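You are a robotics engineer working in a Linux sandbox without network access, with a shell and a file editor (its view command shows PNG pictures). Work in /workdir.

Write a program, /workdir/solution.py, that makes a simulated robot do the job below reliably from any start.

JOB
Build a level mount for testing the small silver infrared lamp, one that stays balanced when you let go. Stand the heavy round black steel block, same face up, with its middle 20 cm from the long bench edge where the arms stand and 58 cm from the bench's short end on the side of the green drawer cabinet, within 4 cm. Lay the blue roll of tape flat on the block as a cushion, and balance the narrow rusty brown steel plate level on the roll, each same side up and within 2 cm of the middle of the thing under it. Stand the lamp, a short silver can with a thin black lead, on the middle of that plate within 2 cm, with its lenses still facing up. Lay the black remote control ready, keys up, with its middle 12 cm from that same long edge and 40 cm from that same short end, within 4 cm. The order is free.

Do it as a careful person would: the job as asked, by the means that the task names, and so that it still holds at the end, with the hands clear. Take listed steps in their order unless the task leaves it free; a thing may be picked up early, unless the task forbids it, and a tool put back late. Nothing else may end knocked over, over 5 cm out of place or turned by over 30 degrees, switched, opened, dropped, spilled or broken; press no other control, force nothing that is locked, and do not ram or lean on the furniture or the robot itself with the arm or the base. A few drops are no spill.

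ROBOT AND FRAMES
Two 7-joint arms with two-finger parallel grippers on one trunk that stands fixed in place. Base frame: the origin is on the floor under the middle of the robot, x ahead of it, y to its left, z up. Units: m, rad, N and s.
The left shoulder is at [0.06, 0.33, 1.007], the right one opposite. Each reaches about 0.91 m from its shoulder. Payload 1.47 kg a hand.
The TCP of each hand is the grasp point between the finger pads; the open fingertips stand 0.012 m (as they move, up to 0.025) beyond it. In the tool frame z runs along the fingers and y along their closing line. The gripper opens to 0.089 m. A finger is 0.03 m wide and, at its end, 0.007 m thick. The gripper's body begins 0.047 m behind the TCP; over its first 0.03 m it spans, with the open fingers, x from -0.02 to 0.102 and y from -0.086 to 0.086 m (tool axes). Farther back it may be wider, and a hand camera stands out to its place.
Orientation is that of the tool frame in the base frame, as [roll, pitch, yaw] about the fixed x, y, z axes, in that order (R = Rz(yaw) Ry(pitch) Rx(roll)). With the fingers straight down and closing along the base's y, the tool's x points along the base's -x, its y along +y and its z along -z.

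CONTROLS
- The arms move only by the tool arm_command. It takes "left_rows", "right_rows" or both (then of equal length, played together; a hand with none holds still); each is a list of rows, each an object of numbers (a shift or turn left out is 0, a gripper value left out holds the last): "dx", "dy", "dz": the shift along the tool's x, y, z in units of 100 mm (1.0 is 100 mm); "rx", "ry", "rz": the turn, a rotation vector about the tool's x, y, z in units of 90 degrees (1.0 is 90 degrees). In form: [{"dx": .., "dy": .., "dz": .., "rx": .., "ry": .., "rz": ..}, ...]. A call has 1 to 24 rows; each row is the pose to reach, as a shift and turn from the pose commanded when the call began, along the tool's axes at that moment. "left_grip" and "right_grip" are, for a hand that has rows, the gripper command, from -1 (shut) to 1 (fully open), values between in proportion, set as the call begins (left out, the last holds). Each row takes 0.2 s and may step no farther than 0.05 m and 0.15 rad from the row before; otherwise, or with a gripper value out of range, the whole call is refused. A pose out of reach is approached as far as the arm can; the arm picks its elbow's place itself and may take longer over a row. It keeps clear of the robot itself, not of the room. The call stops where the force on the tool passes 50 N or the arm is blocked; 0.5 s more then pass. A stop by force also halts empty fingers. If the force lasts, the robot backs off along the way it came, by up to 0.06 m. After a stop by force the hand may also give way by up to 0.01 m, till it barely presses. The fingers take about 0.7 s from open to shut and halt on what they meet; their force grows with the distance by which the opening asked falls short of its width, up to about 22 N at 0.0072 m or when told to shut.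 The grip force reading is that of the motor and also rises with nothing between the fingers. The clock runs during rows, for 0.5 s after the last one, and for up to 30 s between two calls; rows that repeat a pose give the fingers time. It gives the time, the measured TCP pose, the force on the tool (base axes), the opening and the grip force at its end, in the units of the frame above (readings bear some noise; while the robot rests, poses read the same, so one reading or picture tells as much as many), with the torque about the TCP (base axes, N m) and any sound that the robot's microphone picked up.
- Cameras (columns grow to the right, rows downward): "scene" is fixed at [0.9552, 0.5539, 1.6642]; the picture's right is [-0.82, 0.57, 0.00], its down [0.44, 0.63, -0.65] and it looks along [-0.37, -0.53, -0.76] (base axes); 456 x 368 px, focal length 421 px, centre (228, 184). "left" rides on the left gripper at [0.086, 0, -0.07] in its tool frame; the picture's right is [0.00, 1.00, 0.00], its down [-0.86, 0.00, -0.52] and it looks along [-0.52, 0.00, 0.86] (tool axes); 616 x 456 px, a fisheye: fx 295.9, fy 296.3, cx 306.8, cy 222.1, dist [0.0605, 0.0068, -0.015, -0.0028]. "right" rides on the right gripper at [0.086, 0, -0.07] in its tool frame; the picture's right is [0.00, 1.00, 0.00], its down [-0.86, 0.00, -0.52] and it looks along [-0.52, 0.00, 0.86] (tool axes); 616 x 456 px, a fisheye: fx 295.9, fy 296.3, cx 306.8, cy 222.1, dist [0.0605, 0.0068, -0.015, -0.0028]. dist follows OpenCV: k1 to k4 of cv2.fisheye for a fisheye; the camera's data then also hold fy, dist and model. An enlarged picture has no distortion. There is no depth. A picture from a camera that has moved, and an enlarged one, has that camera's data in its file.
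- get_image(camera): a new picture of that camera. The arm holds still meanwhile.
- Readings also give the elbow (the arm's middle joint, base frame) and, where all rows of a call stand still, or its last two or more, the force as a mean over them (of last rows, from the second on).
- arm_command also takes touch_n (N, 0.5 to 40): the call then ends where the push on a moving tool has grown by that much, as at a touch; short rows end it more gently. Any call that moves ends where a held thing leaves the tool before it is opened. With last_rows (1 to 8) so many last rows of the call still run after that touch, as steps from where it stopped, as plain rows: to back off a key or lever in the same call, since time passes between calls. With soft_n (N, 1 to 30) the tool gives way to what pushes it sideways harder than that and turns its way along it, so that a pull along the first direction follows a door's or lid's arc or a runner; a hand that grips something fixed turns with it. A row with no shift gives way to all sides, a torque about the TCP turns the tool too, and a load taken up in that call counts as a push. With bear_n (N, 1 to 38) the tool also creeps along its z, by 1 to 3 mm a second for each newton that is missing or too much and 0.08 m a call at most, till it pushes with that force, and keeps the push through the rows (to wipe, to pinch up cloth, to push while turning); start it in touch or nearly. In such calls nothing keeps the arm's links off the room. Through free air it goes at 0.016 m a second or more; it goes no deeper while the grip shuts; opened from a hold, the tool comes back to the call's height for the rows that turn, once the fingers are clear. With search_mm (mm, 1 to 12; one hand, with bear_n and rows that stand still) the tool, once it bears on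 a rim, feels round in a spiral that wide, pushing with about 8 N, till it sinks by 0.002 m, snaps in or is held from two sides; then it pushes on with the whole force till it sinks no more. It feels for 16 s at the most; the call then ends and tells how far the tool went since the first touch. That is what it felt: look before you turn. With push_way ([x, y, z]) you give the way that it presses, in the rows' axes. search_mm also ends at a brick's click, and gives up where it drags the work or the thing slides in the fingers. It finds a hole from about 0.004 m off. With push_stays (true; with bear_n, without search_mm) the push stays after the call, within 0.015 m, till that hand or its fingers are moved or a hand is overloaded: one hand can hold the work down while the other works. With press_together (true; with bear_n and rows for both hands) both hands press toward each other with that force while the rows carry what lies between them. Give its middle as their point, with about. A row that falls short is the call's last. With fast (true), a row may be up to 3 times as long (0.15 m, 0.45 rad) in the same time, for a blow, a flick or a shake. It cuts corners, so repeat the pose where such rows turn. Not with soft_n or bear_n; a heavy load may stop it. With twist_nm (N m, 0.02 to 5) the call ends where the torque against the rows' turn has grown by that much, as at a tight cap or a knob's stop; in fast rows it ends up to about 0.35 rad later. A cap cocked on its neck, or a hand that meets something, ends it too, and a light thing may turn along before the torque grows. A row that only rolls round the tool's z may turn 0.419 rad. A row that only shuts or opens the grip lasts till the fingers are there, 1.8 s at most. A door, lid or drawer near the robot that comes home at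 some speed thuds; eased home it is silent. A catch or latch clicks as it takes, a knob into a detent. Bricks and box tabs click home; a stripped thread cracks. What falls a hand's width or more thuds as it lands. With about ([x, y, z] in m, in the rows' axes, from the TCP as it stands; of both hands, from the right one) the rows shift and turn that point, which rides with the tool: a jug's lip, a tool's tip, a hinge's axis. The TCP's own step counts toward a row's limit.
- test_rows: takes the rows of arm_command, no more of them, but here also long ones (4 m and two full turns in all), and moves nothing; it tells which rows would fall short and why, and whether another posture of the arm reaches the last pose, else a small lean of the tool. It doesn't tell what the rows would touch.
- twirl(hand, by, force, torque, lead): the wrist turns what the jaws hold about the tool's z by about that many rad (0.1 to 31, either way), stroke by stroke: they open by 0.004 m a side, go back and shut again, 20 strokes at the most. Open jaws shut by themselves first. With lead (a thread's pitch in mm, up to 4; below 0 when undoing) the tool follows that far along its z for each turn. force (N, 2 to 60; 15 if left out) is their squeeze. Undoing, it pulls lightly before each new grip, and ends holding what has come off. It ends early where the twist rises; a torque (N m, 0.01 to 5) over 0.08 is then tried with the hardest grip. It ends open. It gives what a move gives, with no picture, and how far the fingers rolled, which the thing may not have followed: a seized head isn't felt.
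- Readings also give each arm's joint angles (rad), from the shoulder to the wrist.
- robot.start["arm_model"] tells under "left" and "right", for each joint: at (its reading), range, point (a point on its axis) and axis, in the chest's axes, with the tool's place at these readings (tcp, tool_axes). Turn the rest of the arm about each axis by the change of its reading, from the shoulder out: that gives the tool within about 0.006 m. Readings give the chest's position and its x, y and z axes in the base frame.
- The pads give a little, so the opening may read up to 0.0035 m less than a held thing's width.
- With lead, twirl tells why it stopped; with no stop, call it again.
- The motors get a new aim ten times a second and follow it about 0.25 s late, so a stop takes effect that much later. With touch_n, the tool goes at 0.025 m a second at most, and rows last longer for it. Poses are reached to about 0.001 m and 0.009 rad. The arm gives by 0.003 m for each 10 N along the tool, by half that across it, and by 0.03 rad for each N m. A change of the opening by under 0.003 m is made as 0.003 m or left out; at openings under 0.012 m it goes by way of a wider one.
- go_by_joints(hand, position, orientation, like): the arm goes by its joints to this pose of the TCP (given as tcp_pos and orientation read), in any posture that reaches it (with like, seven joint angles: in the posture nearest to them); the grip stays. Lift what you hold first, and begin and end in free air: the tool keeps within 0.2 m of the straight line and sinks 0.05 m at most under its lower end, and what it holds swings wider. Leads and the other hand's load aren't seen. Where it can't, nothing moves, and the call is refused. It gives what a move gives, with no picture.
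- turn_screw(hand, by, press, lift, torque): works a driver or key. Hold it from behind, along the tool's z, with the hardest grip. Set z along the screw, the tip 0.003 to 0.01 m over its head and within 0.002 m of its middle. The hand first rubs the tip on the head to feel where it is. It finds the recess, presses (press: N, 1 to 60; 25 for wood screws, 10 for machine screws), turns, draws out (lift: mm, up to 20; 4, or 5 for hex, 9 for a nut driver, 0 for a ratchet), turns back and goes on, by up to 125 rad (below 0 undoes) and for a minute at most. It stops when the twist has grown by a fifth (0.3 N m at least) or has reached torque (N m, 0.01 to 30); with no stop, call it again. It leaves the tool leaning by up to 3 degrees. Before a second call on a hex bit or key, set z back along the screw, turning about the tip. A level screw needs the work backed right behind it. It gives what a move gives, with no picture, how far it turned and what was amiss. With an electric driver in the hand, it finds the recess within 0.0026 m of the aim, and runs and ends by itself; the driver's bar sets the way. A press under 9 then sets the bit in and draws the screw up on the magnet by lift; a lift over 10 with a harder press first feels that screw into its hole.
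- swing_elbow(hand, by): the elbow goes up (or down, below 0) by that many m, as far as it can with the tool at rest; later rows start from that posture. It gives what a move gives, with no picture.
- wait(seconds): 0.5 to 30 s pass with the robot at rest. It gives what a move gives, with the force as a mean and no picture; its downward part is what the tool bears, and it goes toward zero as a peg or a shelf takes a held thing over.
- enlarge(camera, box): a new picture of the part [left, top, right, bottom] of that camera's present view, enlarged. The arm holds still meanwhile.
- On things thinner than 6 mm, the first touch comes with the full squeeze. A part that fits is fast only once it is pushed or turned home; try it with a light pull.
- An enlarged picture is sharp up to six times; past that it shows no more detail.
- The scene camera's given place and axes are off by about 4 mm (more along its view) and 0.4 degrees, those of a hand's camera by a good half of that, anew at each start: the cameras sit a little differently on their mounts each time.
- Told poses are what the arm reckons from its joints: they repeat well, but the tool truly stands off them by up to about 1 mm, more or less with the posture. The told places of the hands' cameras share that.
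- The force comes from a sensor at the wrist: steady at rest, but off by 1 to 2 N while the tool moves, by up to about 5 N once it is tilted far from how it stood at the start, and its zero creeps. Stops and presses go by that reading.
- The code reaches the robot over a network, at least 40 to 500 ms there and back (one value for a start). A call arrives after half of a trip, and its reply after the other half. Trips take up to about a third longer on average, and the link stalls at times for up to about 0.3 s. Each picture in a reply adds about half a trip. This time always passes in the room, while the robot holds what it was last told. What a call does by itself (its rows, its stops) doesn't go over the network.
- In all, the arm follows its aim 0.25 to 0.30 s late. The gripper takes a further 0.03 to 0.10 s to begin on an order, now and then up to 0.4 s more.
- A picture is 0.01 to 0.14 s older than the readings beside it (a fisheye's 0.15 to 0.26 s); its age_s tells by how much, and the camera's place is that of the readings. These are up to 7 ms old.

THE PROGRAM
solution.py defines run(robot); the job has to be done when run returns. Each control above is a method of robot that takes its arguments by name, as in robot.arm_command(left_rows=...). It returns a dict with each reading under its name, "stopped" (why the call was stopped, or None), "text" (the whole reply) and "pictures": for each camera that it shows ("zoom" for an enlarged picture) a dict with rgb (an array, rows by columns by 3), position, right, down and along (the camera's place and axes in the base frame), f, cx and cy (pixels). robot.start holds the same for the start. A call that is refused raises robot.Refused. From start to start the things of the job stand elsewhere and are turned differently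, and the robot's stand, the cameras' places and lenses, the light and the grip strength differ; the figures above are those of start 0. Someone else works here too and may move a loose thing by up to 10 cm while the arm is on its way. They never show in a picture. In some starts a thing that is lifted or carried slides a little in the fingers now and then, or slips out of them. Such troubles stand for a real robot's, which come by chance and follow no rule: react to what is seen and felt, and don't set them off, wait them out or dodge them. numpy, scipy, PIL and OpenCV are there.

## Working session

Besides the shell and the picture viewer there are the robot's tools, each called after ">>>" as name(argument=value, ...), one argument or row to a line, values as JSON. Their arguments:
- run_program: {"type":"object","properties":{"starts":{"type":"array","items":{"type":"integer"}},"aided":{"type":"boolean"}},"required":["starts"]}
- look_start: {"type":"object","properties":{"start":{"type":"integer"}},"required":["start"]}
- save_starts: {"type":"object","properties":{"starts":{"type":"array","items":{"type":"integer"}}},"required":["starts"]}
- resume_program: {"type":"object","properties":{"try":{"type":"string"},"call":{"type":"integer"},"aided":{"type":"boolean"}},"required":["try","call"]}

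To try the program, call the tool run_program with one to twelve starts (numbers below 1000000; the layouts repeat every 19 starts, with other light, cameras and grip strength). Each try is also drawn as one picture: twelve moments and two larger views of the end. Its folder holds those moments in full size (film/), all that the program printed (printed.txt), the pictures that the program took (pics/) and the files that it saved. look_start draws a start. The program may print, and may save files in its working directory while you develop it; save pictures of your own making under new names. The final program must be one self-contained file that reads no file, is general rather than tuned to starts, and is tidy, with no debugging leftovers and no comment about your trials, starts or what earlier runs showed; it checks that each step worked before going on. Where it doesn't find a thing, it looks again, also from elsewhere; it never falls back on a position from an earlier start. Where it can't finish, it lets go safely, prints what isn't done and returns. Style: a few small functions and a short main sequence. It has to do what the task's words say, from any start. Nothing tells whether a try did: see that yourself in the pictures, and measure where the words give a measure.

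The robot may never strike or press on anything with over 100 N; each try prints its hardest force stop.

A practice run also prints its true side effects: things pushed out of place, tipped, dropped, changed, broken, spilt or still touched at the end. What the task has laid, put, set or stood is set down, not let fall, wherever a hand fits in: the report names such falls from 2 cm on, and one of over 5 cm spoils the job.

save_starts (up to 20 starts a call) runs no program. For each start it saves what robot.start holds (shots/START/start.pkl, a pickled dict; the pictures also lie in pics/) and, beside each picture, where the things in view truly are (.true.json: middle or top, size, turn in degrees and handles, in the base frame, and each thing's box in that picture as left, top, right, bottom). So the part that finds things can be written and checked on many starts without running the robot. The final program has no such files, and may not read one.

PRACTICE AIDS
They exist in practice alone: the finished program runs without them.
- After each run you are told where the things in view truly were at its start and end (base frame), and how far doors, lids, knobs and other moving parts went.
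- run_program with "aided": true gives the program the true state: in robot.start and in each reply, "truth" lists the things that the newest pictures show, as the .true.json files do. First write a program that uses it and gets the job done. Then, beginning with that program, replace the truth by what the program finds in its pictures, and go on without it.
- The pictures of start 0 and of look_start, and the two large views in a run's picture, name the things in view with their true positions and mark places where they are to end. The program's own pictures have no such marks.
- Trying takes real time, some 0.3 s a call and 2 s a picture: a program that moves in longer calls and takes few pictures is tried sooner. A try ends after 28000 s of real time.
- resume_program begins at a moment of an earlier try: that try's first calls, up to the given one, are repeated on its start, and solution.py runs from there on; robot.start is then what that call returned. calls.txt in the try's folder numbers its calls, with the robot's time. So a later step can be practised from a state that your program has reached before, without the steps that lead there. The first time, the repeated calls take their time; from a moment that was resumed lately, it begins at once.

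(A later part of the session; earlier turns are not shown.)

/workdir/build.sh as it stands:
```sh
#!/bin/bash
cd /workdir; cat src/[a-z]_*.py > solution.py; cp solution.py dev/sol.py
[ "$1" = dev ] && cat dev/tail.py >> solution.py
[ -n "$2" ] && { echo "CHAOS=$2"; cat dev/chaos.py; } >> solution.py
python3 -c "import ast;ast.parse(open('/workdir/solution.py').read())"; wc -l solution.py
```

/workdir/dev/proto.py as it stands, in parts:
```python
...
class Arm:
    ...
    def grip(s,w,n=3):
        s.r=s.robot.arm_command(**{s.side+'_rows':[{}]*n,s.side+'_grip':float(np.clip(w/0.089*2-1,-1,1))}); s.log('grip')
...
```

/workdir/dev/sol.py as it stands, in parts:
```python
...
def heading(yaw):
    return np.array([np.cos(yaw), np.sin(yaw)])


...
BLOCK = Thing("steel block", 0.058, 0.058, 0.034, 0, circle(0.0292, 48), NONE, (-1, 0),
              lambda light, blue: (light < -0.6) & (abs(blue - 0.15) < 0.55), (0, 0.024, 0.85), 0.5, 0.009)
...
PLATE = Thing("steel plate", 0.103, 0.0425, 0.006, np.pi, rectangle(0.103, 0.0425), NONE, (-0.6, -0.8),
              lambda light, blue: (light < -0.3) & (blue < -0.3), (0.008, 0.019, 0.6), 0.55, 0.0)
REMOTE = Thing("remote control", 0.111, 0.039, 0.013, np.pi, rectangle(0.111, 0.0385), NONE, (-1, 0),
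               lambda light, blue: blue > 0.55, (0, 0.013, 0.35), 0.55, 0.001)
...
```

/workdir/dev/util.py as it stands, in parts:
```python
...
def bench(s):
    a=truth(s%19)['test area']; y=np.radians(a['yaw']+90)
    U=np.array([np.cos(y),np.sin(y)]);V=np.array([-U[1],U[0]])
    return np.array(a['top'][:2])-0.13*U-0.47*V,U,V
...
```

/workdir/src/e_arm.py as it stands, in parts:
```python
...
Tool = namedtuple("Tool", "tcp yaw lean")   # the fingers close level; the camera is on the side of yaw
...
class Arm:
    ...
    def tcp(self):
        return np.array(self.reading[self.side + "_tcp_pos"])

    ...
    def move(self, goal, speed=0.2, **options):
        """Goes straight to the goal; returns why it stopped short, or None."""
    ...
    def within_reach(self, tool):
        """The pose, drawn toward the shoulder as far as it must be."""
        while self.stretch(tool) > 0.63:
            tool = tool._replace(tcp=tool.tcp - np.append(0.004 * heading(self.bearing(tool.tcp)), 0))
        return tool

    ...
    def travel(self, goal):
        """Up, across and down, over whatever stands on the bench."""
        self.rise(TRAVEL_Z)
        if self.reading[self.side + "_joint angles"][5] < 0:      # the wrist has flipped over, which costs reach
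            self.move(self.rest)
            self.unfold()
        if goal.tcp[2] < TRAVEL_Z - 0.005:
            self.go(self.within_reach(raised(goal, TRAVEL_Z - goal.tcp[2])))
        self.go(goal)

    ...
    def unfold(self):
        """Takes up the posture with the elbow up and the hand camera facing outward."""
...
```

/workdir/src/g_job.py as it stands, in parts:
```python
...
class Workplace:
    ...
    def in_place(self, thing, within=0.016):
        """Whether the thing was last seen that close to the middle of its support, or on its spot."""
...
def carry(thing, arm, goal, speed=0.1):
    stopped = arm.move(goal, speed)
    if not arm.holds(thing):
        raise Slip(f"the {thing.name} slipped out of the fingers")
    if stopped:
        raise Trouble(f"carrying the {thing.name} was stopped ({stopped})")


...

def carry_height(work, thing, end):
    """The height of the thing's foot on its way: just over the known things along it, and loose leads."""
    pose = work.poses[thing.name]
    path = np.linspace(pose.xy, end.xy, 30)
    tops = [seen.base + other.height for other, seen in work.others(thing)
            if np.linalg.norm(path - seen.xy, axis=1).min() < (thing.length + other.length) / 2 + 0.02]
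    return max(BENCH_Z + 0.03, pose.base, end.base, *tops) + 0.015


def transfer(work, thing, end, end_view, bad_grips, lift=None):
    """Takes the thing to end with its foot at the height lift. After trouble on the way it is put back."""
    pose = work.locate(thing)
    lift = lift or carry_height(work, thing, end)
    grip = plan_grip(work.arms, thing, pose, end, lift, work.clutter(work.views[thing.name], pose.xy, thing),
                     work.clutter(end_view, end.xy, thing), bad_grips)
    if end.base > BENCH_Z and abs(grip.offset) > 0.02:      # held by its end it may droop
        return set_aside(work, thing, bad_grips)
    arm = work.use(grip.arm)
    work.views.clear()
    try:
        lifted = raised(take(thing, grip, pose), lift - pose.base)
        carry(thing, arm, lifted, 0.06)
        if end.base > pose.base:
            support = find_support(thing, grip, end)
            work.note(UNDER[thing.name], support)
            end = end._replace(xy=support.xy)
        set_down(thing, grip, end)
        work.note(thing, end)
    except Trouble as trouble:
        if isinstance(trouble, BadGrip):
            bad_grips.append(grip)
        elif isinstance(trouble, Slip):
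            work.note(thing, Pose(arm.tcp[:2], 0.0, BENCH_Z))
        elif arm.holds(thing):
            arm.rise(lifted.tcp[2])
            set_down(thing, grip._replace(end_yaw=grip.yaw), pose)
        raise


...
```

```bash
cd /workdir && cat src/a_head.py src/b_things.py src/c_vision.py src/d_bench.py; cat dev/tail.py; cat dev/sum.py
```

```text
"""Builds a level mount (block, tape, plate), stands the lamp on it and lays the remote ready.

Things are found by fitting their outlines in the hand cameras' pictures. Each one is gripped
from above, carried low, set down by touch and then looked at again.
"""
from collections import namedtuple
from itertools import product

import cv2
import numpy as np
from scipy.spatial import KDTree
from scipy.spatial.transform import Rotation

BENCH_Z = 0.86            # height of the bench top
TRIM = 0.017              # width of the teal strip along the bench's long edge
BLOCK_SPOT = (0.20, 0.58)     # from the long edge, from the short end
REMOTE_SPOT = (0.12, 0.40)
TRAVEL_Z = BENCH_Z + 0.15    # the TCP height at which an empty hand clears the things on the bench
OPEN = 0.089              # widest opening of the gripper
CAMERA = np.array([0.086, 0.0, -0.07])    # the hand camera in the tool frame
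UP = np.array([0.0, 0.0, 1.0])

Pose = namedtuple("Pose", "xy yaw base")   # a thing's middle, long axis and the height of its foot


class Trouble(Exception):
    """Something didn't work out, but may at another attempt."""


class BadGrip(Trouble):
    """This way of taking a thing doesn't fit."""


class Slip(Trouble):
    """The thing has left the fingers."""


class GaveUp(Exception):
    """No attempt is left."""


def heading(yaw):
    return np.array([np.cos(yaw), np.sin(yaw)])


def wrap(angle, period=2 * np.pi):
    return (angle + period / 2) % period - period / 2


def distance(a, b):
    return float(np.linalg.norm(np.subtract(a[:2], b[:2])))


# ---------------------------------------------------------------- the things

def circle(radius, count, middle=(0.0, 0.0), sign=1.0):
    """Outline points as rows of x, y and the outward normal (inward with sign -1)."""
    normals = heading(np.arange(count) * 2 * np.pi / count).T
    return np.hstack([np.add(middle, radius * normals), sign * normals])


def rectangle(length, width):
    sides = [(t * length, s * width / 2, 0, s) for s in (-1, 1) for t in np.linspace(-0.45, 0.45, 16)]
    ends = [(s * length / 2, t * width, s, 0) for s in (-1, 1) for t in np.linspace(-0.38, 0.38, 8)]
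    return np.array(sides + ends)


# length, width, height: its size; the width is what the fingers span
# period:  the turn after which it looks the same (0 for a round thing)
# walls, marks: outline points of its silhouette, and of what is seen on its top face
# tone:    weights of lightness and blueness under which it stands out at those points
# colour, patch: a test of lightness and blueness, and the ring (radii, share) that has to pass it
# sure:    the fit that counts as having found it
# tips:    how high above its foot the fingertips take it
Thing = namedtuple("Thing", "name length width height period walls marks tone colour patch sure tips")
NONE = np.zeros((0, 4))
LENSES = [circle(0.0088, 12, middle) for middle in product((-0.0113, 0.0113), repeat=2)]

BLOCK = Thing("steel block", 0.058, 0.058, 0.034, 0, circle(0.0292, 48), NONE, (-1, 0),
              lambda light, blue: (light < -0.6) & (abs(blue - 0.15) < 0.55), (0, 0.024, 0.85), 0.5, 0.009)
TAPE = Thing("roll of tape", 0.062, 0.062, 0.019, 0, circle(0.031, 48), NONE, (0, 1),
             lambda light, blue: blue > 0.55, (0.022, 0.029, 0.6), 0.55, 0.006)
PLATE = Thing("steel plate", 0.103, 0.0425, 0.006, np.pi, rectangle(0.103, 0.0425), NONE, (-0.6, -0.8),
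              lambda light, blue: (light < -0.3) & (blue < -0.3), (0.008, 0.019, 0.6), 0.55, 0.0)
REMOTE = Thing("remote control", 0.111, 0.039, 0.013, np.pi, rectangle(0.111, 0.0385), NONE, (-1, 0),
               lambda light, blue: blue > 0.55, (0, 0.013, 0.35), 0.55, 0.001)
LAMP = Thing("infrared lamp", 0.061, 0.061, 0.055, np.pi / 2, NONE,
             np.vstack(LENSES + [circle(0.026, 24, sign=-1.0)]), (1, 0),
             lambda light, blue: cv2.morphologyEx(light, cv2.MORPH_GRADIENT, np.ones((9, 9))) > 0.5,
             (0, 0.024, 0.6), 0.47, 0.025)


# ---------------------------------------------------------------- seeing

def project(picture, points):
    """Pixel places of points of the base frame."""
    rays = points - picture["position"]
    x, y, z = (rays @ picture[axis] for axis in ("right", "down", "along"))
    off_axis = np.hypot(x, y) + 1e-9
    angle = np.minimum(np.arctan2(off_axis, z), 1.35)
    if "dist" in picture:
        radius = angle * np.polyval([*picture["dist"][::-1], 1.0], angle ** 2)
    else:
        radius = np.tan(angle)
    return np.stack([picture["cx"] + picture["f"] * radius * x / off_axis,
                     picture["cy"] + picture.get("fy", picture["f"]) * radius * y / off_axis], -1)


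class View:
    """A picture as lightness, blueness and greenness, each relative to the pale sheet on the bench."""

    def __init__(self, picture, hand_parts=()):
        self.picture = picture
        rgb = cv2.GaussianBlur(picture["rgb"].astype(np.float32), (0, 0), 0.6) + 6.0
        grey = rgb.mean(2)
        rgb /= np.median(rgb[grey >= np.percentile(grey, 70)], 0)
        seen = np.ones(grey.shape, np.float32)
        for part in hand_parts:
            cv2.fillConvexPoly(seen, cv2.convexHull(project(picture, part).astype(np.int32)), 0)
        self.layers = np.dstack([np.log(rgb.mean(2)), np.log(rgb[..., 2] / rgb[..., 0]),
                                 np.log(rgb[..., 1] / rgb[..., 0]), cv2.erode(seen, np.ones((9, 9)))])

    def at(self, xy, z):
        """Lightness, blueness, greenness and visibility at a grid of places on a level plane."""
        pixels = project(self.picture, np.dstack([xy, np.full(xy.shape[:2], z)])).astype(np.float32)
        light, blue, green, seen = cv2.split(cv2.remap(self.layers, pixels, None, cv2.INTER_LINEAR))
        return light, blue, green, seen > 0.99


def grid(middle, half, step):
    """A square of places; rows run along x and columns along y."""
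    ticks = np.arange(-round(half / step), round(half / step) + 1) * step
    return np.dstack(np.meshgrid(middle[0] + ticks, middle[1] + ticks, indexing="ij"))


def outline_fit(thing, slope, corner, camera, top, places, yaw):
    """How well the thing's outline follows the edges of a top view (1 mm a pixel), at each place."""
    outline = np.vstack([thing.walls, thing.marks])
    turn = np.array([heading(yaw), heading(yaw + np.pi / 2)])
    points, normals = places[:, None] + outline[:, :2] @ turn, outline[:, 2:] @ turn
    to_camera = camera[:2] - points
    facing = ((to_camera * normals).sum(-1) > 0) & (np.arange(len(outline)) < len(thing.walls))
    points += facing[..., None] * to_camera * thing.height / (camera[2] - top + thing.height)
    cells = np.clip(np.rint((points - corner) * 1000).astype(int), 0, len(slope) - 1)
    return -(slope[cells[..., 0], cells[..., 1]] * normals).sum(-1).mean(1)


def match(thing, view, near, radius, base):
    """The score (up to 1) and the pose of the best fit within radius of near."""
    top = base + thing.height
    xy = grid(near, radius + 0.09, 0.001)
    light, blue, _, seen = view.at(xy, top)
    inner, outer, share = thing.patch
    ring = np.linalg.norm(grid((0, 0), outer, 0.001), axis=2)
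    ring = ((ring >= inner) & (ring <= outer)).astype(np.float32)
    likely = cv2.filter2D((thing.colour(light, blue) & seen).astype(np.float32), -1, ring / ring.sum())
    places = xy[::2, ::2][((likely > share) & (np.linalg.norm(xy - near, axis=2) < radius))[::2, ::2]]
    if not len(places):
        return 0.0, None
    tone = cv2.GaussianBlur(thing.tone[0] * light + thing.tone[1] * blue, (0, 0), 1.2)
    slope = np.dstack(np.gradient(tone)) * cv2.erode(seen.astype(np.uint8), np.ones((7, 7)))[..., None]
    slope /= np.linalg.norm(slope, axis=2, keepdims=True) + 0.04

    def best(places, yaws):
        fits = [outline_fit(thing, slope, xy[0, 0], view.picture["position"], top, places, yaw) for yaw in yaws]
        i, k = np.unravel_index(np.argmax(fits), np.shape(fits))
        return float(fits[i][k]), Pose(places[k], yaws[i], base)

    _, rough = best(places, np.arange(0, thing.period or 0.01, np.radians(5)))
    return best(grid(rough.xy, 0.003, 0.0005).reshape(-1, 2),
                rough.yaw + np.radians(np.arange(-4, 4.1, 0.5) if thing.period else [0.0]))


def camera_offset(picture, tcp, axes):
    """How far to the side of its given place a hand camera sits, from the symmetry of the open fingers."""
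    y, z = np.meshgrid(np.arange(-0.1, 0.1001, 0.0005), np.arange(-0.03, 0.012, 0.001))
    pixels = project(picture, tcp + np.dstack([0 * y, y, z]) @ axes.T).astype(np.float32)
    light = cv2.remap(View(picture).layers[..., 0], pixels, None, cv2.INTER_LINEAR)
    edges = np.tanh(np.gradient(cv2.GaussianBlur(light, (0, 0), 1.0), axis=1) / 0.15)
    shifts = np.arange(-50, 51)
    mirrored = [-(edges * np.roll(edges[:, ::-1], shift, axis=1)).sum() for shift in shifts]
    return -shifts[np.argmax(mirrored)] * 0.00025


class Bench:
    """The bench's corner, with unit vectors away from the long edge and along it from the short end."""

    def __init__(self, corner, inward):
        self.corner, self.inward, self.along = corner, inward, np.array([-inward[1], inward[0]])

    def spot(self, from_edge, from_end):
        return self.corner + from_edge * self.inward + from_end * self.along

    def measure(self, xy):
        return (xy - self.corner) @ self.inward, (xy - self.corner) @ self.along


def trim_points(view):
    """Places where the teal strip along the bench's edge meets the pale sheet, and which way the sheet lies."""
    xy = grid((0.45, 0.0), 1.0, 0.003)
    light, blue, green, seen = view.at(xy, BENCH_Z)
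    teal = seen & (green > 0.3) & (blue > 0.45) & (blue < 1.1 + green * 0.6)
    sheet = seen & (light > -0.75) & (abs(green) < 0.15) & (abs(blue) < 0.4)
    kernel = np.ones((5, 5), np.uint8)
    border = cv2.dilate(teal.astype(np.uint8), kernel) & cv2.dilate(sheet.astype(np.uint8), kernel)
    return xy[border > 0]


def fit_long_edge(views):
    """The long edge, with the corner put at the farthest point of it that is seen to the right."""
    points = np.vstack([trim_points(view) for view in views])
    bins = np.arange(0.1, 0.9, 0.004)
    angles = np.radians(np.arange(-80, 80, 0.5))
    votes = cv2.blur(np.float32([np.histogram(points @ heading(a), bins)[0] for a in angles]), (3, 1))
    i, k = np.unravel_index(votes.argmax(), votes.shape)
    inward, reach = heading(angles[i]), bins[k] + 0.002
    for _ in range(3):
        near = points[abs(points @ inward - reach) < 0.012]
        if len(near) < 150:
            return None
        normal = np.linalg.eigh(np.cov(near.T))[1][:, 0]
        inward = normal * np.sign(normal @ inward)
        reach = near.mean(0) @ inward
    bench = Bench((reach - TRIM) * inward, inward)
    return Bench(bench.spot(0, np.sort(bench.measure(near)[1])[10]), inward)


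def fit_short_end(view, bench):
    """The bench with its corner where the sheet gives way to the floor, or None if the view doesn't show that."""
    along = np.arange(-0.25, 0.25, 0.002)
    across = np.arange(0.025, 0.2, 0.003)
    light, _, _, seen = view.at(bench.spot(across[:, None, None], along[:, None]), BENCH_Z)
    sharp = np.roll(light, -3, 1) - np.roll(light, 3, 1)
    wide = cv2.blur(light, (21, 1))
    step = np.minimum(sharp, np.roll(wide, -12, 1) - np.roll(wide, 12, 1)).clip(0, 0.5)
    score = (step * cv2.erode(seen.astype(np.uint8), np.ones((1, 9)))).mean(0)
    score[:23] = score[-23:] = 0
    if score.max() < 0.2:
        return None
    end = along[np.nonzero(score > 0.9 * score.max())[0]]
    return Bench(bench.spot(0, end[end < end[0] + 0.012].mean()), bench.inward)




# ================= development logging =================
import pickle as _pk, time as _tm, traceback as _tb
_L=open('log.txt','w'); _PICS=[]; _TR={}; _T0=[0]
_NM={'steel block':'round steel block','roll of tape':'insulating tape','steel plate':'rusty steel plate','remote control':'remote control','infrared lamp':'infrared lamp'}
def _log(*a): print(f'{_T0[0]:.1f}',*a,file=_L,flush=True)
def _note(r):
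    for t in r.get('truth') or []:
        if t['name'] in _NM.values():
            o=_TR.get(t['name']); _TR[t['name']]=t
def _f(x,n=3): return np.round(x,n).tolist()
_cmd=Arm.command
def _command(s,rows,**o):
    st=_cmd(s,rows,**o); r=s.reading; k=s.side; _T0[0]=r['time']; _note(r)
    _log('  ',k[0],len(rows),o or '',_f(s.tcp,4),'F',r[k+'_wrist_force'],'w',r[k+'_grip_width'],'q',_f(r[k+'_joint angles'],1),'ez',round(r[k+'_elbow'][2],2),st or '',[(a,b) for a,b in r.items() if 'sound' in a or 'heard' in a or 'micro' in a] or '')
    if st: _log('TEXT',[l for l in r['text'].split('\n') if not l.startswith(('left_','right_','chest','time','truth'))])
    return st
Arm.command=_command
_vi=View.__init__
def _view(s,p,parts=()):
    _vi(s,p,parts); s.n=len(_PICS); _PICS.append((p,parts,dict(_TR)))
View.__init__=_view
_m=match
def match(th,v,near,radius,base):
    sc,p=_m(th,v,near,radius,base); t=_TR.get(_NM[th.name])
    _log('match',v.n,th.name,'r',radius,'base',round(base,3),'score',round(sc,2),p and (_f(p.xy),round(np.degrees(p.yaw))), t and p and ('err',_f(1000*(p.xy-t['centre'][:2]),0),'z',t['foot_top_z'][0],'tilt',t['tilt']))
    return sc,p
_pg=plan_grip
def plan_grip(arms,th,pose,end,lift,c1,c2,failed):
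    t=_tm.time(); g=_pg(arms,th,pose,end,lift,c1,c2,failed)
    _log('PLAN',th.name,g.arm.side,'yaw/lean/end',_f(np.degrees([g.yaw,g.lean,g.end_yaw]),0),'off',g.offset,'lift',round(lift,3),'end',_f(end.xy),'cpu',round(_tm.time()-t,1))
    return g
_print=print
def print(*a,**k):
    if k or not str(a[0]).startswith('Trying'): _print(*a,**k)
    if not k: _print(f'{_T0[0]:.1f} SAY',*a,file=_L,flush=True)
_run=run
def run(robot):
    class R:
        def __getattr__(s,n):
            a=getattr(robot,n)
            if n in('get_image','enlarge'):
                def g(**k):
                    r=a(**k); _note(r); return r
                return g
            return a
    _note(robot.start)
    try: _run(R())
    finally:
        _print('tilts',[t['tilt'] for t in _TR.values()])
        _pk.dump(_PICS,open('views.pkl','wb'))
import sys,re,numpy as np
for d in sys.argv[1:]:
    L=open(d+'/log.txt').read().replace("'","").split('\n'); out=[]
    for l in L:
        t=l.split(' ')[0]
        if ' PLAN ' in l:
            m=re.search(r"PLAN (.*?) (left|right) yaw/lean/end \[(.*?)\] off (\S+)",l); out.append(f"{m[1].split()[-1]}:{m[2][0]}{m[3].replace('.0','').replace(', ','/')}"+(f"o{float(m[4]):.3f}" if abs(float(m[4]))>1e-4 else ''))
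        elif ' SAY ' in l and 'Everything' not in l: out.append(f"<{t} {l.split('SAY ')[1].replace('Trying again: the ','')[:60]}>")
        elif 'leant' in l: out.append(f"<{t} LEANT>")
        elif 'heard' in l and 'TEXT' not in l: out.append(f"<{t} {re.search('heard, (.*?)[)]',l)[1]}>")
    T='\n'.join(L); q=np.array([eval(m) for m in re.findall(r" q (\[.*?\])",T)]); F=np.array([eval(m) for m in re.findall(r" F (\[.*?\])",T)]); ez=min(map(float,re.findall(r" ez (\S+)",T)))
    print(d[5:],' '.join(out),f"| q6min {q[:,5].min()} ez {ez} Fxy {np.abs(F[:,:2]).max()} Fz {F[:,2].max()}")
```

```bash
cd /workdir && python3 - <<'E'
p='src/e_arm.py'; s=open(p).read()
old='''        if self.reading[self.side + "_joint angles"][5] < 0:      # the wrist has flipped over, which costs reach
            self.move(self.rest)
            self.unfold()
'''
new='''        for lean in (0.6, 1.0, 1.4):
            if self.reading[self.side + "_joint angles"][5] < 0:      # the wrist has flipped over, which costs reach
                self.move(Tool(self.shoulder + (0.45, 0.0, 0.2), 0.0, lean))
                self.unfold()
'''
assert old in s; open(p,'w').write(s.replace(old,new))
p='src/g_job.py'; s=open(p).read()
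old='''def carry_height(work, thing, end):'''
new='''def skirt_mount(work, thing, grip, end):
    """Carries the thing past the mount on the side of the long edge, if the straight way leads over it."""
    arm, middle = grip.arm, work.poses[BLOCK.name].xy
    gaps = np.linalg.norm(np.linspace(arm.tcp[:2], end.xy, 30) - middle, axis=1)
    if gaps.min() < min(0.1, gaps[0] - 0.01, gaps[-1] - 0.01):
        across = heading(np.arctan2(*(end.xy - arm.tcp[:2])[::-1]) + np.pi / 2)
        beside = middle - 0.125 * np.sign(across @ work.bench.inward) * across
        tool = Tool(np.append(beside, arm.tcp[2]), (grip.yaw + grip.end_yaw) / 2, grip.lean)
        carry(thing, arm, arm.within_reach(tool))


def carry_height(work, thing, end):'''
assert old in s; s=s.replace(old,new)
old='''            end = end._replace(xy=support.xy)
'''
new='''            end = end._replace(xy=support.xy)
        elif thing is REMOTE and work.in_place(PLATE):
            skirt_mount(work, thing, grip, end)
'''
assert old in s; s=s.replace(old,new)
open(p,'w').write(s)
E
./build.sh dev; ls runs | tail -20; python3 dev/sum.py runs/019*
```

```text
957 solution.py
015_start16
016_start17
016_start20
016_start21
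016_start31
016_start35
017_start31
018_start21
018_start23
018_start28
018_start29
018_start31
018_start37
019_start19
019_start23
019_start25
019_start26
019_start31
019_start34
020_start23
019_start19 tape:l-30/50/-30 block:l-20/35/-20 <87.5 steel block slipped out of the fingers> block:l-20/30/-20 <112.2 steel block slipped out of the fingers> block:l-20/30/-20 tape:l-20/10/-20 plate:l-99/0/-30 <197.7 steel plate is no longer where it was> plate:l-97/5/-30 <247.7 steel plate slipped out of the fingers> plate:l-35/0/-30o-0.012 control:l1/5/-30o-0.024 lamp:l-28/0/-28 | q6min -0.3 ez 1.09 Fxy 2.2 Fz 4.5
019_start23 tape:r0/55/10 block:r20/10/20 <93.7 right arm didnt arrive (out of reach)> block:r10/10/20 tape:r20/5/20 plate:r80/5/40 control:l-87/15/-50o-0.012 control:r-40/0/-0 lamp:l-30/10/-30 | q6min -1.7 ez 1.06 Fxy 2.4 Fz 2.5
019_start25 tape:l-20/45/-30 block:r20/40/20 tape:r30/0/30 plate:r81/0/50 control:l0/5/-40o-0.024 lamp:l-30/0/-30 | q6min -0.2 ez 1.14 Fxy 3.1 Fz 2.6
019_start26 tape:r20/45/20 block:r30/25/30 tape:r20/25/20 <122.5 roll of tape slipped out of the fingers> tape:r20/25/20 <152.0 roll of tape slipped out of the fingers> tape:r20/25/20 <176.7 roll of tape slipped out of the fingers> tape:l-30/10/-30 plate:r80/25/40 control:l0/10/-30o-0.036 <311.5 remote control slipped out of the fingers> lamp:l-28/10/-28 | q6min -0.3 ez 1.12 Fxy 1.4 Fz 3.2
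019_start31 tape:r-20/35/0 block:r10/0/20 tape:r20/0/20 <118.2 roll of tape slipped out of the fingers> tape:r30/0/30 plate:r82/0/50 control:l-0/0/-40o-0.024 lamp:l-27/0/-27 | q6min 0.0 ez 1.18 Fxy 2.2 Fz 5.1
019_start34 tape:l0/0/0 block:l30/0/30 tape:l-10/0/10 plate:l-54/0/10o-0.024 plate:l-54/0/-20o-0.024 plate:l-19/0/10 control:l46/0/-0o-0.036 lamp:l14/0/13 | q6min 0.5 ez 1.19 Fxy 3.8 Fz 9.9
```

>>> run_program(
  starts=[22,27,30,32,33,42],
  aided=true,
)

```text
start 22: the program ran to its end; ended at 284 s after 175 calls; force stops 0; side effects: none; picture: runs/021_start22/film.png
truly, at the start (base frame, m): round steel block middle [0.802, 0.105, 0.877], turned 106.0 degrees; test area top [0.51, 0.02, 0.86], turned -90.0 degrees; insulating tape middle [0.637, -0.007, 0.873], turned -17.0 degrees; rusty steel plate middle [0.458, -0.016, 0.863], turned -90.0 degrees; infrared lamp middle [0.618, 0.377, 0.895], turned -90.0 degrees; remote control middle [0.697, 0.312, 0.866], turned -90.0 degrees; camera stand middle [0.448, 0.344, 0.893], turned to -0.0 degrees (shut 0.0, open 70.0); extension jack middle [0.436, 0.244, 0.866], turned 173.0 degrees; pink power jack middle [0.386, 0.351, 0.866], turned -169.0 degrees; black power lead middle [0.414, 0.356, 0.869]; extension plug middle [0.481, 0.215, 0.865], turned -14.0 degrees; black video lead middle [0.414, 0.362, 0.868]; wing nut middle [0.475, 0.34, 0.873], turned to -0.0 degrees (shut 0.0, open 90.0); camera B2 video jack middle [0.387, 0.366, 0.867], turned -180.0 degrees; black extension lead middle [0.497, 0.288, 0.863]; bullet camera middle [0.489, 0.385, 0.892], turned -104.0 degrees
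truly, at the end (base frame, m): round steel block middle [0.576, 0.126, 0.877], turned 107.0 degrees; test area top [0.51, 0.02, 0.86], turned -90.0 degrees; insulating tape middle [0.576, 0.127, 0.903], turned -19.0 degrees; rusty steel plate middle [0.58, 0.13, 0.916], turned -22.0 degrees; infrared lamp middle [0.578, 0.13, 0.953], turned -90.0 degrees; remote control middle [0.494, -0.053, 0.866], turned -120.0 degrees; wing nut middle [0.496, 0.462, 0.91], turned to 0.0 degrees (shut 0.0, open 90.0); camera stand middle [0.466, 0.469, 0.891], turned to 4.6 degrees (shut 0.0, open 70.0); camera B2 video jack middle [0.387, 0.366, 0.867], turned -180.0 degrees; camera stand middle [0.448, 0.344, 0.893], turned to -0.0 degrees (shut 0.0, open 70.0); pink power jack middle [0.386, 0.351, 0.866], turned -169.0 degrees; bullet camera middle [0.489, 0.385, 0.892], turned -104.0 degrees; black power lead middle [0.414, 0.356, 0.869]; camera B1 video jack middle [0.44, 0.566, 0.867], turned 67.0 degrees; bullet camera middle [0.513, 0.504, 0.892], turned -113.0 degrees; red power jack middle [0.447, 0.578, 0.867], turned 143.0 degrees
truly, parts that move: camera stand turns from 0 (shut) to 70 (open) degrees: -0 at the start, -0 to -0 on the way, -0 at the end; wing nut turns from 0 (shut) to 90 (open) degrees: -0 at the start, -0 to -0 on the way, 0 at the end; camera stand turns from 0 (shut) to 70 (open) degrees: 4.6 at the start, 4.6 to 4.6 on the way, 4.6 at the end; camera stand turns from 0 (shut) to 70 (open) degrees: -0 at the start, -0 to -0 on the way, -0 at the end; recorder switch turns from -12 (shut) to 12 (open) degrees: -12 at the start, -12 to -12 on the way, -12 at the end; erase button slides from 0 (shut) to 2 (open) mm: -0 at the start, -0 to -0 on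 the way, -0 at the end; snapshot button slides from 0 (shut) to 2 (open) mm: -0 at the start, -0 to -0 on the way, -0 at the end; wing nut turns from 0 (shut) to 90 (open) degrees: -0 at the start, -0 to -0 on the way, -0 at the end
Everything is in place.
tilts [0, 0, 0, 1, 0]

start 27: the program ran to its end; ended at 294 s after 160 calls; force stops 0; side effects: none; picture: runs/021_start27/film.png
truly, at the start (base frame, m): round steel block middle [0.657, -0.007, 0.881], turned -53.0 degrees; test area top [0.51, -0.08, 0.86], turned -90.0 degrees; insulating tape middle [0.744, -0.085, 0.875], turned -121.0 degrees; rusty steel plate middle [0.494, -0.152, 0.863], turned -90.0 degrees; infrared lamp middle [0.618, 0.277, 0.895], turned -90.0 degrees; remote control middle [0.697, 0.212, 0.866], turned -90.0 degrees; camera stand middle [0.448, 0.244, 0.893], turned to -0.0 degrees (shut 0.0, open 70.0); extension jack middle [0.436, 0.143, 0.866], turned 173.0 degrees; pink power jack middle [0.386, 0.251, 0.866], turned -169.0 degrees; black power lead middle [0.414, 0.256, 0.869]; camera B2 video jack middle [0.387, 0.265, 0.867], turned 180.0 degrees; black video lead middle [0.414, 0.262, 0.868]; extension plug middle [0.481, 0.115, 0.865], turned -14.0 degrees; wing nut middle [0.475, 0.239, 0.873], turned to -0.0 degrees (shut 0.0, open 90.0); black extension lead middle [0.497, 0.188, 0.863]; bullet camera middle [0.489, 0.285, 0.892], turned -104.0 degrees
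truly, at the end (base frame, m): round steel block middle [0.58, 0.028, 0.877], turned -53.0 degrees; test area top [0.51, -0.08, 0.86], turned -90.0 degrees; insulating tape middle [0.58, 0.027, 0.903], turned -141.0 degrees; rusty steel plate middle [0.582, 0.031, 0.916], turned -32.0 degrees; infrared lamp middle [0.58, 0.033, 0.953], turned -90.0 degrees; remote control middle [0.498, -0.151, 0.866], turned -130.0 degrees; white terminal plug middle [0.466, 0.544, 0.889], turned 123.0 degrees; big hank's outer power plug middle [0.47, 0.527, 0.887], turned 91.0 degrees; marker pen middle [0.428, -0.41, 0.869], turned -87.0 degrees; camera B1 video jack middle [0.44, 0.466, 0.867], turned 67.0 degrees; red power jack middle [0.447, 0.478, 0.867], turned 142.0 degrees; camera stand middle [0.467, 0.369, 0.891], turned to 4.6 degrees (shut 0.0, open 70.0); wing nut middle [0.496, 0.362, 0.91], turned to 0.0 degrees (shut 0.0, open 90.0); big hank's outer white video plug middle [0.487, 0.544, 0.89], turned 75.0 degrees; thin white lead middle [0.506, 0.513, 0.892]; small hook middle [0.409, 0.626, 0.886], turned -90.0 degrees
truly, parts that move: camera stand turns from 0 (shut) to 70 (open) degrees: -0 at the start, -0 to 4.6 on the way, 4.6 at the end; wing nut turns from 0 (shut) to 90 (open) degrees: -0 at the start, -0 to -0 on the way, 0 at the end; recorder switch turns from -12 (shut) to 12 (open) degrees: -12 at the start, -12 to -12 on the way, -12 at the end; erase button slides from 0 (shut) to 2 (open) mm: -0 at the start, -0 to -0 on the way, -0 at the end; snapshot button slides from 0 (shut) to 2 (open) mm: -0 at the start, -0 to -0 on the way, -0 at the end; wing nut turns from 0 (shut) to 90 (open) degrees: -0 at the start, -0 to -0 on the way, -0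 at the end; wing nut turns from 0 (shut) to 90 (open) degrees: 0 at the start, 0 to 0 on the way, 0 at the end; lamp bracket turns from 0 (shut) to 80 (open) degrees: 0 at the start, 0 to 0.7 on the way, 0.7 at the end
Everything is in place.
tilts [0, 0, 0, 1, 0]

start 30: the program ran to its end; ended at 292 s after 161 calls; force stops 0; side effects: none; picture: runs/021_start30/film.png
truly, at the start (base frame, m): round steel block middle [0.83, -0.165, 0.877], turned -24.0 degrees; test area top [0.56, -0.13, 0.86], turned -90.0 degrees; insulating tape middle [0.714, -0.144, 0.873], turned -114.0 degrees; rusty steel plate middle [0.474, -0.133, 0.863], turned -90.0 degrees; infrared lamp middle [0.668, 0.227, 0.895], turned -90.0 degrees; remote control middle [0.747, 0.162, 0.866], turned -90.0 degrees; camera stand middle [0.498, 0.194, 0.893], turned to -0.0 degrees (shut 0.0, open 70.0); pink power jack middle [0.436, 0.201, 0.866], turned -169.0 degrees; camera B2 video jack middle [0.437, 0.216, 0.867], turned -180.0 degrees; black power lead middle [0.464, 0.206, 0.869]; extension jack middle [0.486, 0.094, 0.866], turned 173.0 degrees; wing nut middle [0.525, 0.19, 0.873], turned to -0.0 degrees (shut 0.0, open 90.0); bullet camera middle [0.539, 0.235, 0.892], turned -104.0 degrees; extension plug middle [0.531, 0.065, 0.865], turned -14.0 degrees; black extension lead middle [0.547, 0.138, 0.863]; wing nut middle [0.546, 0.312, 0.91], turned to 0.0 degrees (shut 0.0, open 90.0)
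truly, at the end (base frame, m): round steel block middle [0.614, -0.02, 0.877], turned -24.0 degrees; test area top [0.56, -0.13, 0.86], turned -90.0 degrees; insulating tape middle [0.615, -0.017, 0.903], turned -74.0 degrees; rusty steel plate middle [0.612, -0.017, 0.916], turned -132.0 degrees; infrared lamp middle [0.61, -0.014, 0.953], turned -90.0 degrees; remote control middle [0.547, -0.202, 0.866], turned -130.0 degrees; small hook middle [0.459, 0.576, 0.886], turned -90.0 degrees; thin black lead middle [0.478, 0.579, 0.889]; white terminal plug middle [0.516, 0.494, 0.889], turned 123.0 degrees; marker pen middle [0.478, -0.46, 0.869], turned -87.0 degrees; big hank's outer power plug middle [0.52, 0.477, 0.887], turned 91.0 degrees; big hank's power jack middle [0.501, 0.557, 0.887], turned -36.0 degrees; thin white lead middle [0.505, 0.544, 0.883]; camera B1 video jack middle [0.49, 0.416, 0.867], turned 67.0 degrees; red power jack middle [0.497, 0.428, 0.867], turned 143.0 degrees; big hank's outer white video plug middle [0.537, 0.494, 0.89], turned 75.0 degrees
truly, parts that move: camera stand turns from 0 (shut) to 70 (open) degrees: -0 at the start, -0 to 4.6 on the way, 4.6 at the end; wing nut turns from 0 (shut) to 90 (open) degrees: -0 at the start, -0 to -0 on the way, -0 at the end; wing nut turns from 0 (shut) to 90 (open) degrees: 0 at the start, 0 to 0 on the way, 0 at the end; recorder switch turns from -12 (shut) to 12 (open) degrees: -12 at the start, -12 to -12 on the way, -12 at the end; erase button slides from 0 (shut) to 2 (open) mm: -0 at the start, -0 to -0 on the way, -0 at the end; snapshot button slides from 0 (shut) to 2 (open) mm: -0 at the start, -0 to -0 on the way, -0 at the end; lamp bracket turns from 0 (shut) to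 80 (open) degrees: 0 at the start, 0 to 0.7 on the way, 0.7 at the end; record button slides from 0 (shut) to 2 (open) mm: -0 at the start, -0 to -0 on the way, -0 at the end
Everything is in place.
tilts [0, 0, 0, 1, 0]

start 32: the program ran to its end; ended at 361 s after 216 calls; force stops 0; side effects: none; picture: runs/021_start32/film.png
truly, at the start (base frame, m): round steel block middle [0.797, -0.02, 0.88], turned -66.0 degrees; test area top [0.51, -0.08, 0.86], turned -90.0 degrees; insulating tape middle [0.696, -0.102, 0.872], turned -105.0 degrees; rusty steel plate middle [0.488, -0.207, 0.863], turned -90.0 degrees; infrared lamp middle [0.618, 0.277, 0.895], turned -90.0 degrees; remote control middle [0.697, 0.212, 0.866], turned -90.0 degrees; camera stand middle [0.448, 0.244, 0.893], turned to -0.0 degrees (shut 0.0, open 70.0); extension jack middle [0.436, 0.143, 0.866], turned 173.0 degrees; pink power jack middle [0.386, 0.251, 0.866], turned -169.0 degrees; black power lead middle [0.414, 0.256, 0.869]; camera B2 video jack middle [0.387, 0.265, 0.867], turned 180.0 degrees; black video lead middle [0.414, 0.262, 0.868]; wing nut middle [0.475, 0.239, 0.873], turned to -0.0 degrees (shut 0.0, open 90.0); extension plug middle [0.481, 0.115, 0.865], turned -14.0 degrees; black extension lead middle [0.497, 0.188, 0.863]; bullet camera middle [0.489, 0.285, 0.892], turned -104.0 degrees
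truly, at the end (base frame, m): round steel block middle [0.578, 0.03, 0.877], turned -57.0 degrees; test area top [0.51, -0.08, 0.86], turned -90.0 degrees; insulating tape middle [0.576, 0.035, 0.903], turned -105.0 degrees; rusty steel plate middle [0.571, 0.038, 0.916], turned -122.0 degrees; infrared lamp middle [0.572, 0.035, 0.953], turned -90.0 degrees; remote control middle [0.497, -0.151, 0.866], turned -130.0 degrees; white terminal plug middle [0.466, 0.544, 0.889], turned 123.0 degrees; big hank's outer power plug middle [0.47, 0.527, 0.887], turned 91.0 degrees; marker pen middle [0.428, -0.41, 0.869], turned -87.0 degrees; camera B1 video jack middle [0.44, 0.466, 0.867], turned 67.0 degrees; red power jack middle [0.447, 0.478, 0.867], turned 142.0 degrees; camera stand middle [0.467, 0.369, 0.891], turned to 4.6 degrees (shut 0.0, open 70.0); wing nut middle [0.496, 0.362, 0.91], turned to 0.0 degrees (shut 0.0, open 90.0); big hank's outer white video plug middle [0.487, 0.544, 0.89], turned 75.0 degrees; small hook middle [0.409, 0.626, 0.886], turned -90.0 degrees; thin white lead middle [0.506, 0.513, 0.892]
truly, parts that move: camera stand turns from 0 (shut) to 70 (open) degrees: -0 at the start, -0 to 4.6 on the way, 4.6 at the end; wing nut turns from 0 (shut) to 90 (open) degrees: -0 at the start, -0 to -0 on the way, 0 at the end; recorder switch turns from -12 (shut) to 12 (open) degrees: -12 at the start, -12 to -12 on the way, -12 at the end; erase button slides from 0 (shut) to 2 (open) mm: -0 at the start, -0 to -0 on the way, -0 at the end; snapshot button slides from 0 (shut) to 2 (open) mm: -0 at the start, -0 to -0 on the way, -0 at the end; wing nut turns from 0 (shut) to 90 (open) degrees: -0 at the start, -0 to -0 on the way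, -0 at the end; wing nut turns from 0 (shut) to 90 (open) degrees: 0 at the start, 0 to 0 on the way, 0 at the end; lamp bracket turns from 0 (shut) to 80 (open) degrees: 0 at the start, 0 to 0.8 on the way, 0.8 at the end
Everything is in place.
tilts [0, 0, 0, 1, 0]

start 33: the program ran to its end; ended at 275 s after 158 calls; force stops 0; side effects: none; picture: runs/021_start33/film.png
truly, at the start (base frame, m): round steel block middle [0.842, -0.134, 0.88], turned -64.0 degrees; test area top [0.56, -0.08, 0.86], turned -90.0 degrees; insulating tape middle [0.7, -0.088, 0.874], turned 161.0 degrees; rusty steel plate middle [0.478, -0.187, 0.863], turned -90.0 degrees; infrared lamp middle [0.668, 0.277, 0.895], turned -90.0 degrees; remote control middle [0.747, 0.212, 0.866], turned -90.0 degrees; camera stand middle [0.498, 0.244, 0.893], turned to -0.0 degrees (shut 0.0, open 70.0); extension jack middle [0.486, 0.143, 0.866], turned 173.0 degrees; pink power jack middle [0.436, 0.251, 0.866], turned -169.0 degrees; camera B2 video jack middle [0.437, 0.265, 0.867], turned 180.0 degrees; black power lead middle [0.464, 0.256, 0.869]; black video lead middle [0.464, 0.262, 0.868]; extension plug middle [0.531, 0.115, 0.865], turned -14.0 degrees; wing nut middle [0.525, 0.239, 0.873], turned to -0.0 degrees (shut 0.0, open 90.0); black extension lead middle [0.547, 0.188, 0.863]; bullet camera middle [0.539, 0.285, 0.892], turned -104.0 degrees
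truly, at the end (base frame, m): round steel block middle [0.627, 0.03, 0.877], turned -64.0 degrees; test area top [0.56, -0.08, 0.86], turned -90.0 degrees; insulating tape middle [0.627, 0.033, 0.903], turned 93.0 degrees; rusty steel plate middle [0.626, 0.032, 0.916], turned -31.0 degrees; infrared lamp middle [0.623, 0.034, 0.953], turned -89.0 degrees; remote control middle [0.547, -0.152, 0.866], turned -121.0 degrees; marker pen middle [0.478, -0.41, 0.869], turned -87.0 degrees; camera B1 video jack middle [0.49, 0.466, 0.867], turned 67.0 degrees; white terminal plug middle [0.516, 0.544, 0.889], turned 123.0 degrees; red power jack middle [0.497, 0.478, 0.867], turned 142.0 degrees; big hank's outer power plug middle [0.52, 0.527, 0.887], turned 91.0 degrees; small hook middle [0.459, 0.626, 0.886], turned -90.0 degrees; camera stand middle [0.517, 0.369, 0.891], turned to 4.6 degrees (shut 0.0, open 70.0); big hank's outer white video plug middle [0.537, 0.544, 0.89], turned 75.0 degrees; wing nut middle [0.546, 0.361, 0.91], turned to 0.0 degrees (shut 0.0, open 90.0); thin white lead middle [0.505, 0.594, 0.883]
truly, parts that move: camera stand turns from 0 (shut) to 70 (open) degrees: -0 at the start, -0 to 4.6 on the way, 4.6 at the end; wing nut turns from 0 (shut) to 90 (open) degrees: -0 at the start, -0 to -0 on the way, 0 at the end; recorder switch turns from -12 (shut) to 12 (open) degrees: -12 at the start, -12 to -12 on the way, -12 at the end; erase button slides from 0 (shut) to 2 (open) mm: -0 at the start, -0 to -0 on the way, -0 at the end; snapshot button slides from 0 (shut) to 2 (open) mm: -0 at the start, -0 to -0 on the way, -0 at the end; record button slides from 0 (shut) to 2 (open) mm: -0 at the start, -0 to -0 on the way, -0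 at the end; wing nut turns from 0 (shut) to 90 (open) degrees: -0 at the start, -0 to -0 on the way, -0 at the end; wing nut turns from 0 (shut) to 90 (open) degrees: 0 at the start, 0 to 0 on the way, 0 at the end
Everything is in place.
tilts [0, 0, 0, 1, 0]

start 42: the program ran to its end; ended at 404 s after 257 calls; force stops 0; side effects: none; picture: runs/021_start42/film.png
truly, at the start (base frame, m): round steel block middle [0.721, -0.172, 0.88], turned 161.0 degrees; test area top [0.56, -0.13, 0.86], turned -90.0 degrees; insulating tape middle [0.888, -0.07, 0.872], turned -154.0 degrees; rusty steel plate middle [0.525, -0.254, 0.863], turned -90.0 degrees; infrared lamp middle [0.668, 0.227, 0.895], turned -90.0 degrees; remote control middle [0.62, 0.088, 0.866], turned -177.0 degrees; camera stand middle [0.498, 0.194, 0.893], turned to -0.0 degrees (shut 0.0, open 70.0); pink power jack middle [0.436, 0.201, 0.866], turned -169.0 degrees; extension jack middle [0.486, 0.094, 0.866], turned 173.0 degrees; camera B2 video jack middle [0.437, 0.216, 0.867], turned -180.0 degrees; wing nut middle [0.525, 0.19, 0.873], turned to -0.0 degrees (shut 0.0, open 90.0); extension plug middle [0.531, 0.065, 0.865], turned -14.0 degrees; bullet camera middle [0.539, 0.235, 0.892], turned -104.0 degrees; black extension lead middle [0.547, 0.138, 0.863]; wing nut middle [0.546, 0.312, 0.91], turned to 0.0 degrees (shut 0.0, open 90.0); camera stand middle [0.516, 0.319, 0.891], turned to 4.6 degrees (shut 0.0, open 70.0)
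truly, at the end (base frame, m): round steel block middle [0.629, -0.023, 0.877], turned 148.0 degrees; test area top [0.56, -0.13, 0.86], turned -90.0 degrees; insulating tape middle [0.628, -0.023, 0.903], turned -146.0 degrees; rusty steel plate middle [0.627, -0.023, 0.916], turned -131.0 degrees; infrared lamp middle [0.627, -0.018, 0.953], turned -93.0 degrees; remote control middle [0.549, -0.203, 0.866], turned -149.0 degrees; small hook middle [0.459, 0.576, 0.886], turned -90.0 degrees; marker pen middle [0.478, -0.46, 0.869], turned -87.0 degrees; thin black lead middle [0.478, 0.579, 0.889]; white terminal plug middle [0.516, 0.494, 0.889], turned 123.0 degrees; big hank's outer power plug middle [0.52, 0.477, 0.887], turned 91.0 degrees; big hank's power jack middle [0.501, 0.557, 0.887], turned -36.0 degrees; thin white lead middle [0.505, 0.544, 0.883]; camera B1 video jack middle [0.49, 0.416, 0.867], turned 67.0 degrees; red power jack middle [0.497, 0.428, 0.867], turned 143.0 degrees; big hank's outer white video plug middle [0.537, 0.494, 0.89], turned 75.0 degrees
truly, parts that move: camera stand turns from 0 (shut) to 70 (open) degrees: -0 at the start, -0 to -0 on the way, -0 at the end; wing nut turns from 0 (shut) to 90 (open) degrees: -0 at the start, -0 to -0 on the way, -0 at the end; wing nut turns from 0 (shut) to 90 (open) degrees: 0 at the start, 0 to 0 on the way, 0 at the end; camera stand turns from 0 (shut) to 70 (open) degrees: 4.6 at the start, 4.6 to 4.6 on the way, 4.6 at the end; recorder switch turns from -12 (shut) to 12 (open) degrees: -12 at the start, -12 to -12 on the way, -12 at the end; erase button slides from 0 (shut) to 2 (open) mm: -0 at the start, -0 to -0 on the way, -0 at the end; snapshot button slides from 0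 (shut) to 2 (open) mm: -0 at the start, -0 to -0 on the way, -0 at the end; camera stand turns from 0 (shut) to 70 (open) degrees: -0 at the start, -0 to 4.6 on the way, 4.6 at the end
Everything is in place.
tilts [0, 0, 0, 1, 0]
```

```bash
cd /workdir && python3 dev/sum.py runs/021*
```

```text
021_start22 tape:r20/5/20 block:l-20/30/-20 tape:l-10/0/-10 plate:l-99/0/-30 <148.3 steel plate is no longer where it was> plate:l-101/0/-30 control:l1/0/-30o-0.036 lamp:l-30/0/-30 | q6min 0.1 ez 1.17 Fxy 2.2 Fz 4.6
021_start27 tape:r50/40/30 block:l-30/10/-30 tape:r30/0/30 plate:l-99/0/-40 control:l0/5/-40o-0.024 lamp:l-30/0/-30 | q6min -0.1 ez 1.2 Fxy 3.4 Fz 4.8
021_start30 tape:r40/10/30 block:r20/35/20 tape:r-30/0/20 plate:r81/0/40o-0.012 control:l0/15/-40o-0.024 lamp:l-28/10/-28 | q6min 0.1 ez 1.17 Fxy 1.6 Fz 2.6
021_start32 tape:r10/10/10 block:r10/40/20 <75.6 steel block is no longer where it was> block:r10/40/20 <94.2 steel block is no longer where it was> block:r10/40/20 <112.9 steel block is no longer where it was> block:r10/40/20 tape:r30/0/30 plate:r81/0/50 <206.7 steel plate slipped out of the fingers> plate:r61/0/50 control:l0/0/-40o-0.024 lamp:l-30/0/-30 | q6min 0.3 ez 1.15 Fxy 1.2 Fz 5.2
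021_start33 tape:r70/25/30 block:r20/40/20 tape:r40/15/40 plate:l-100/10/-40o0.012 control:l0/10/-30o-0.024 lamp:l-28/5/-29 | q6min 0.0 ez 1.16 Fxy 2.6 Fz 3.1
021_start42 tape:r-0/50/10 block:r40/10/30 tape:r20/5/20 plate:r81/5/40 <148.5 steel plate slipped out of the fingers> plate:r47/5/40 <170.4 steel plate slipped out of the fingers> plate:r45/5/40 control:l-87/20/-60 control:l-59/20/-59 <301.9 remote control slipped out of the fingers> <304.6 click> <306.0 click, click, click, click> control:l-58/20/-58 lamp:l-28/10/-28 | q6min 0.0 ez 1.07 Fxy 1.8 Fz 3.4
```

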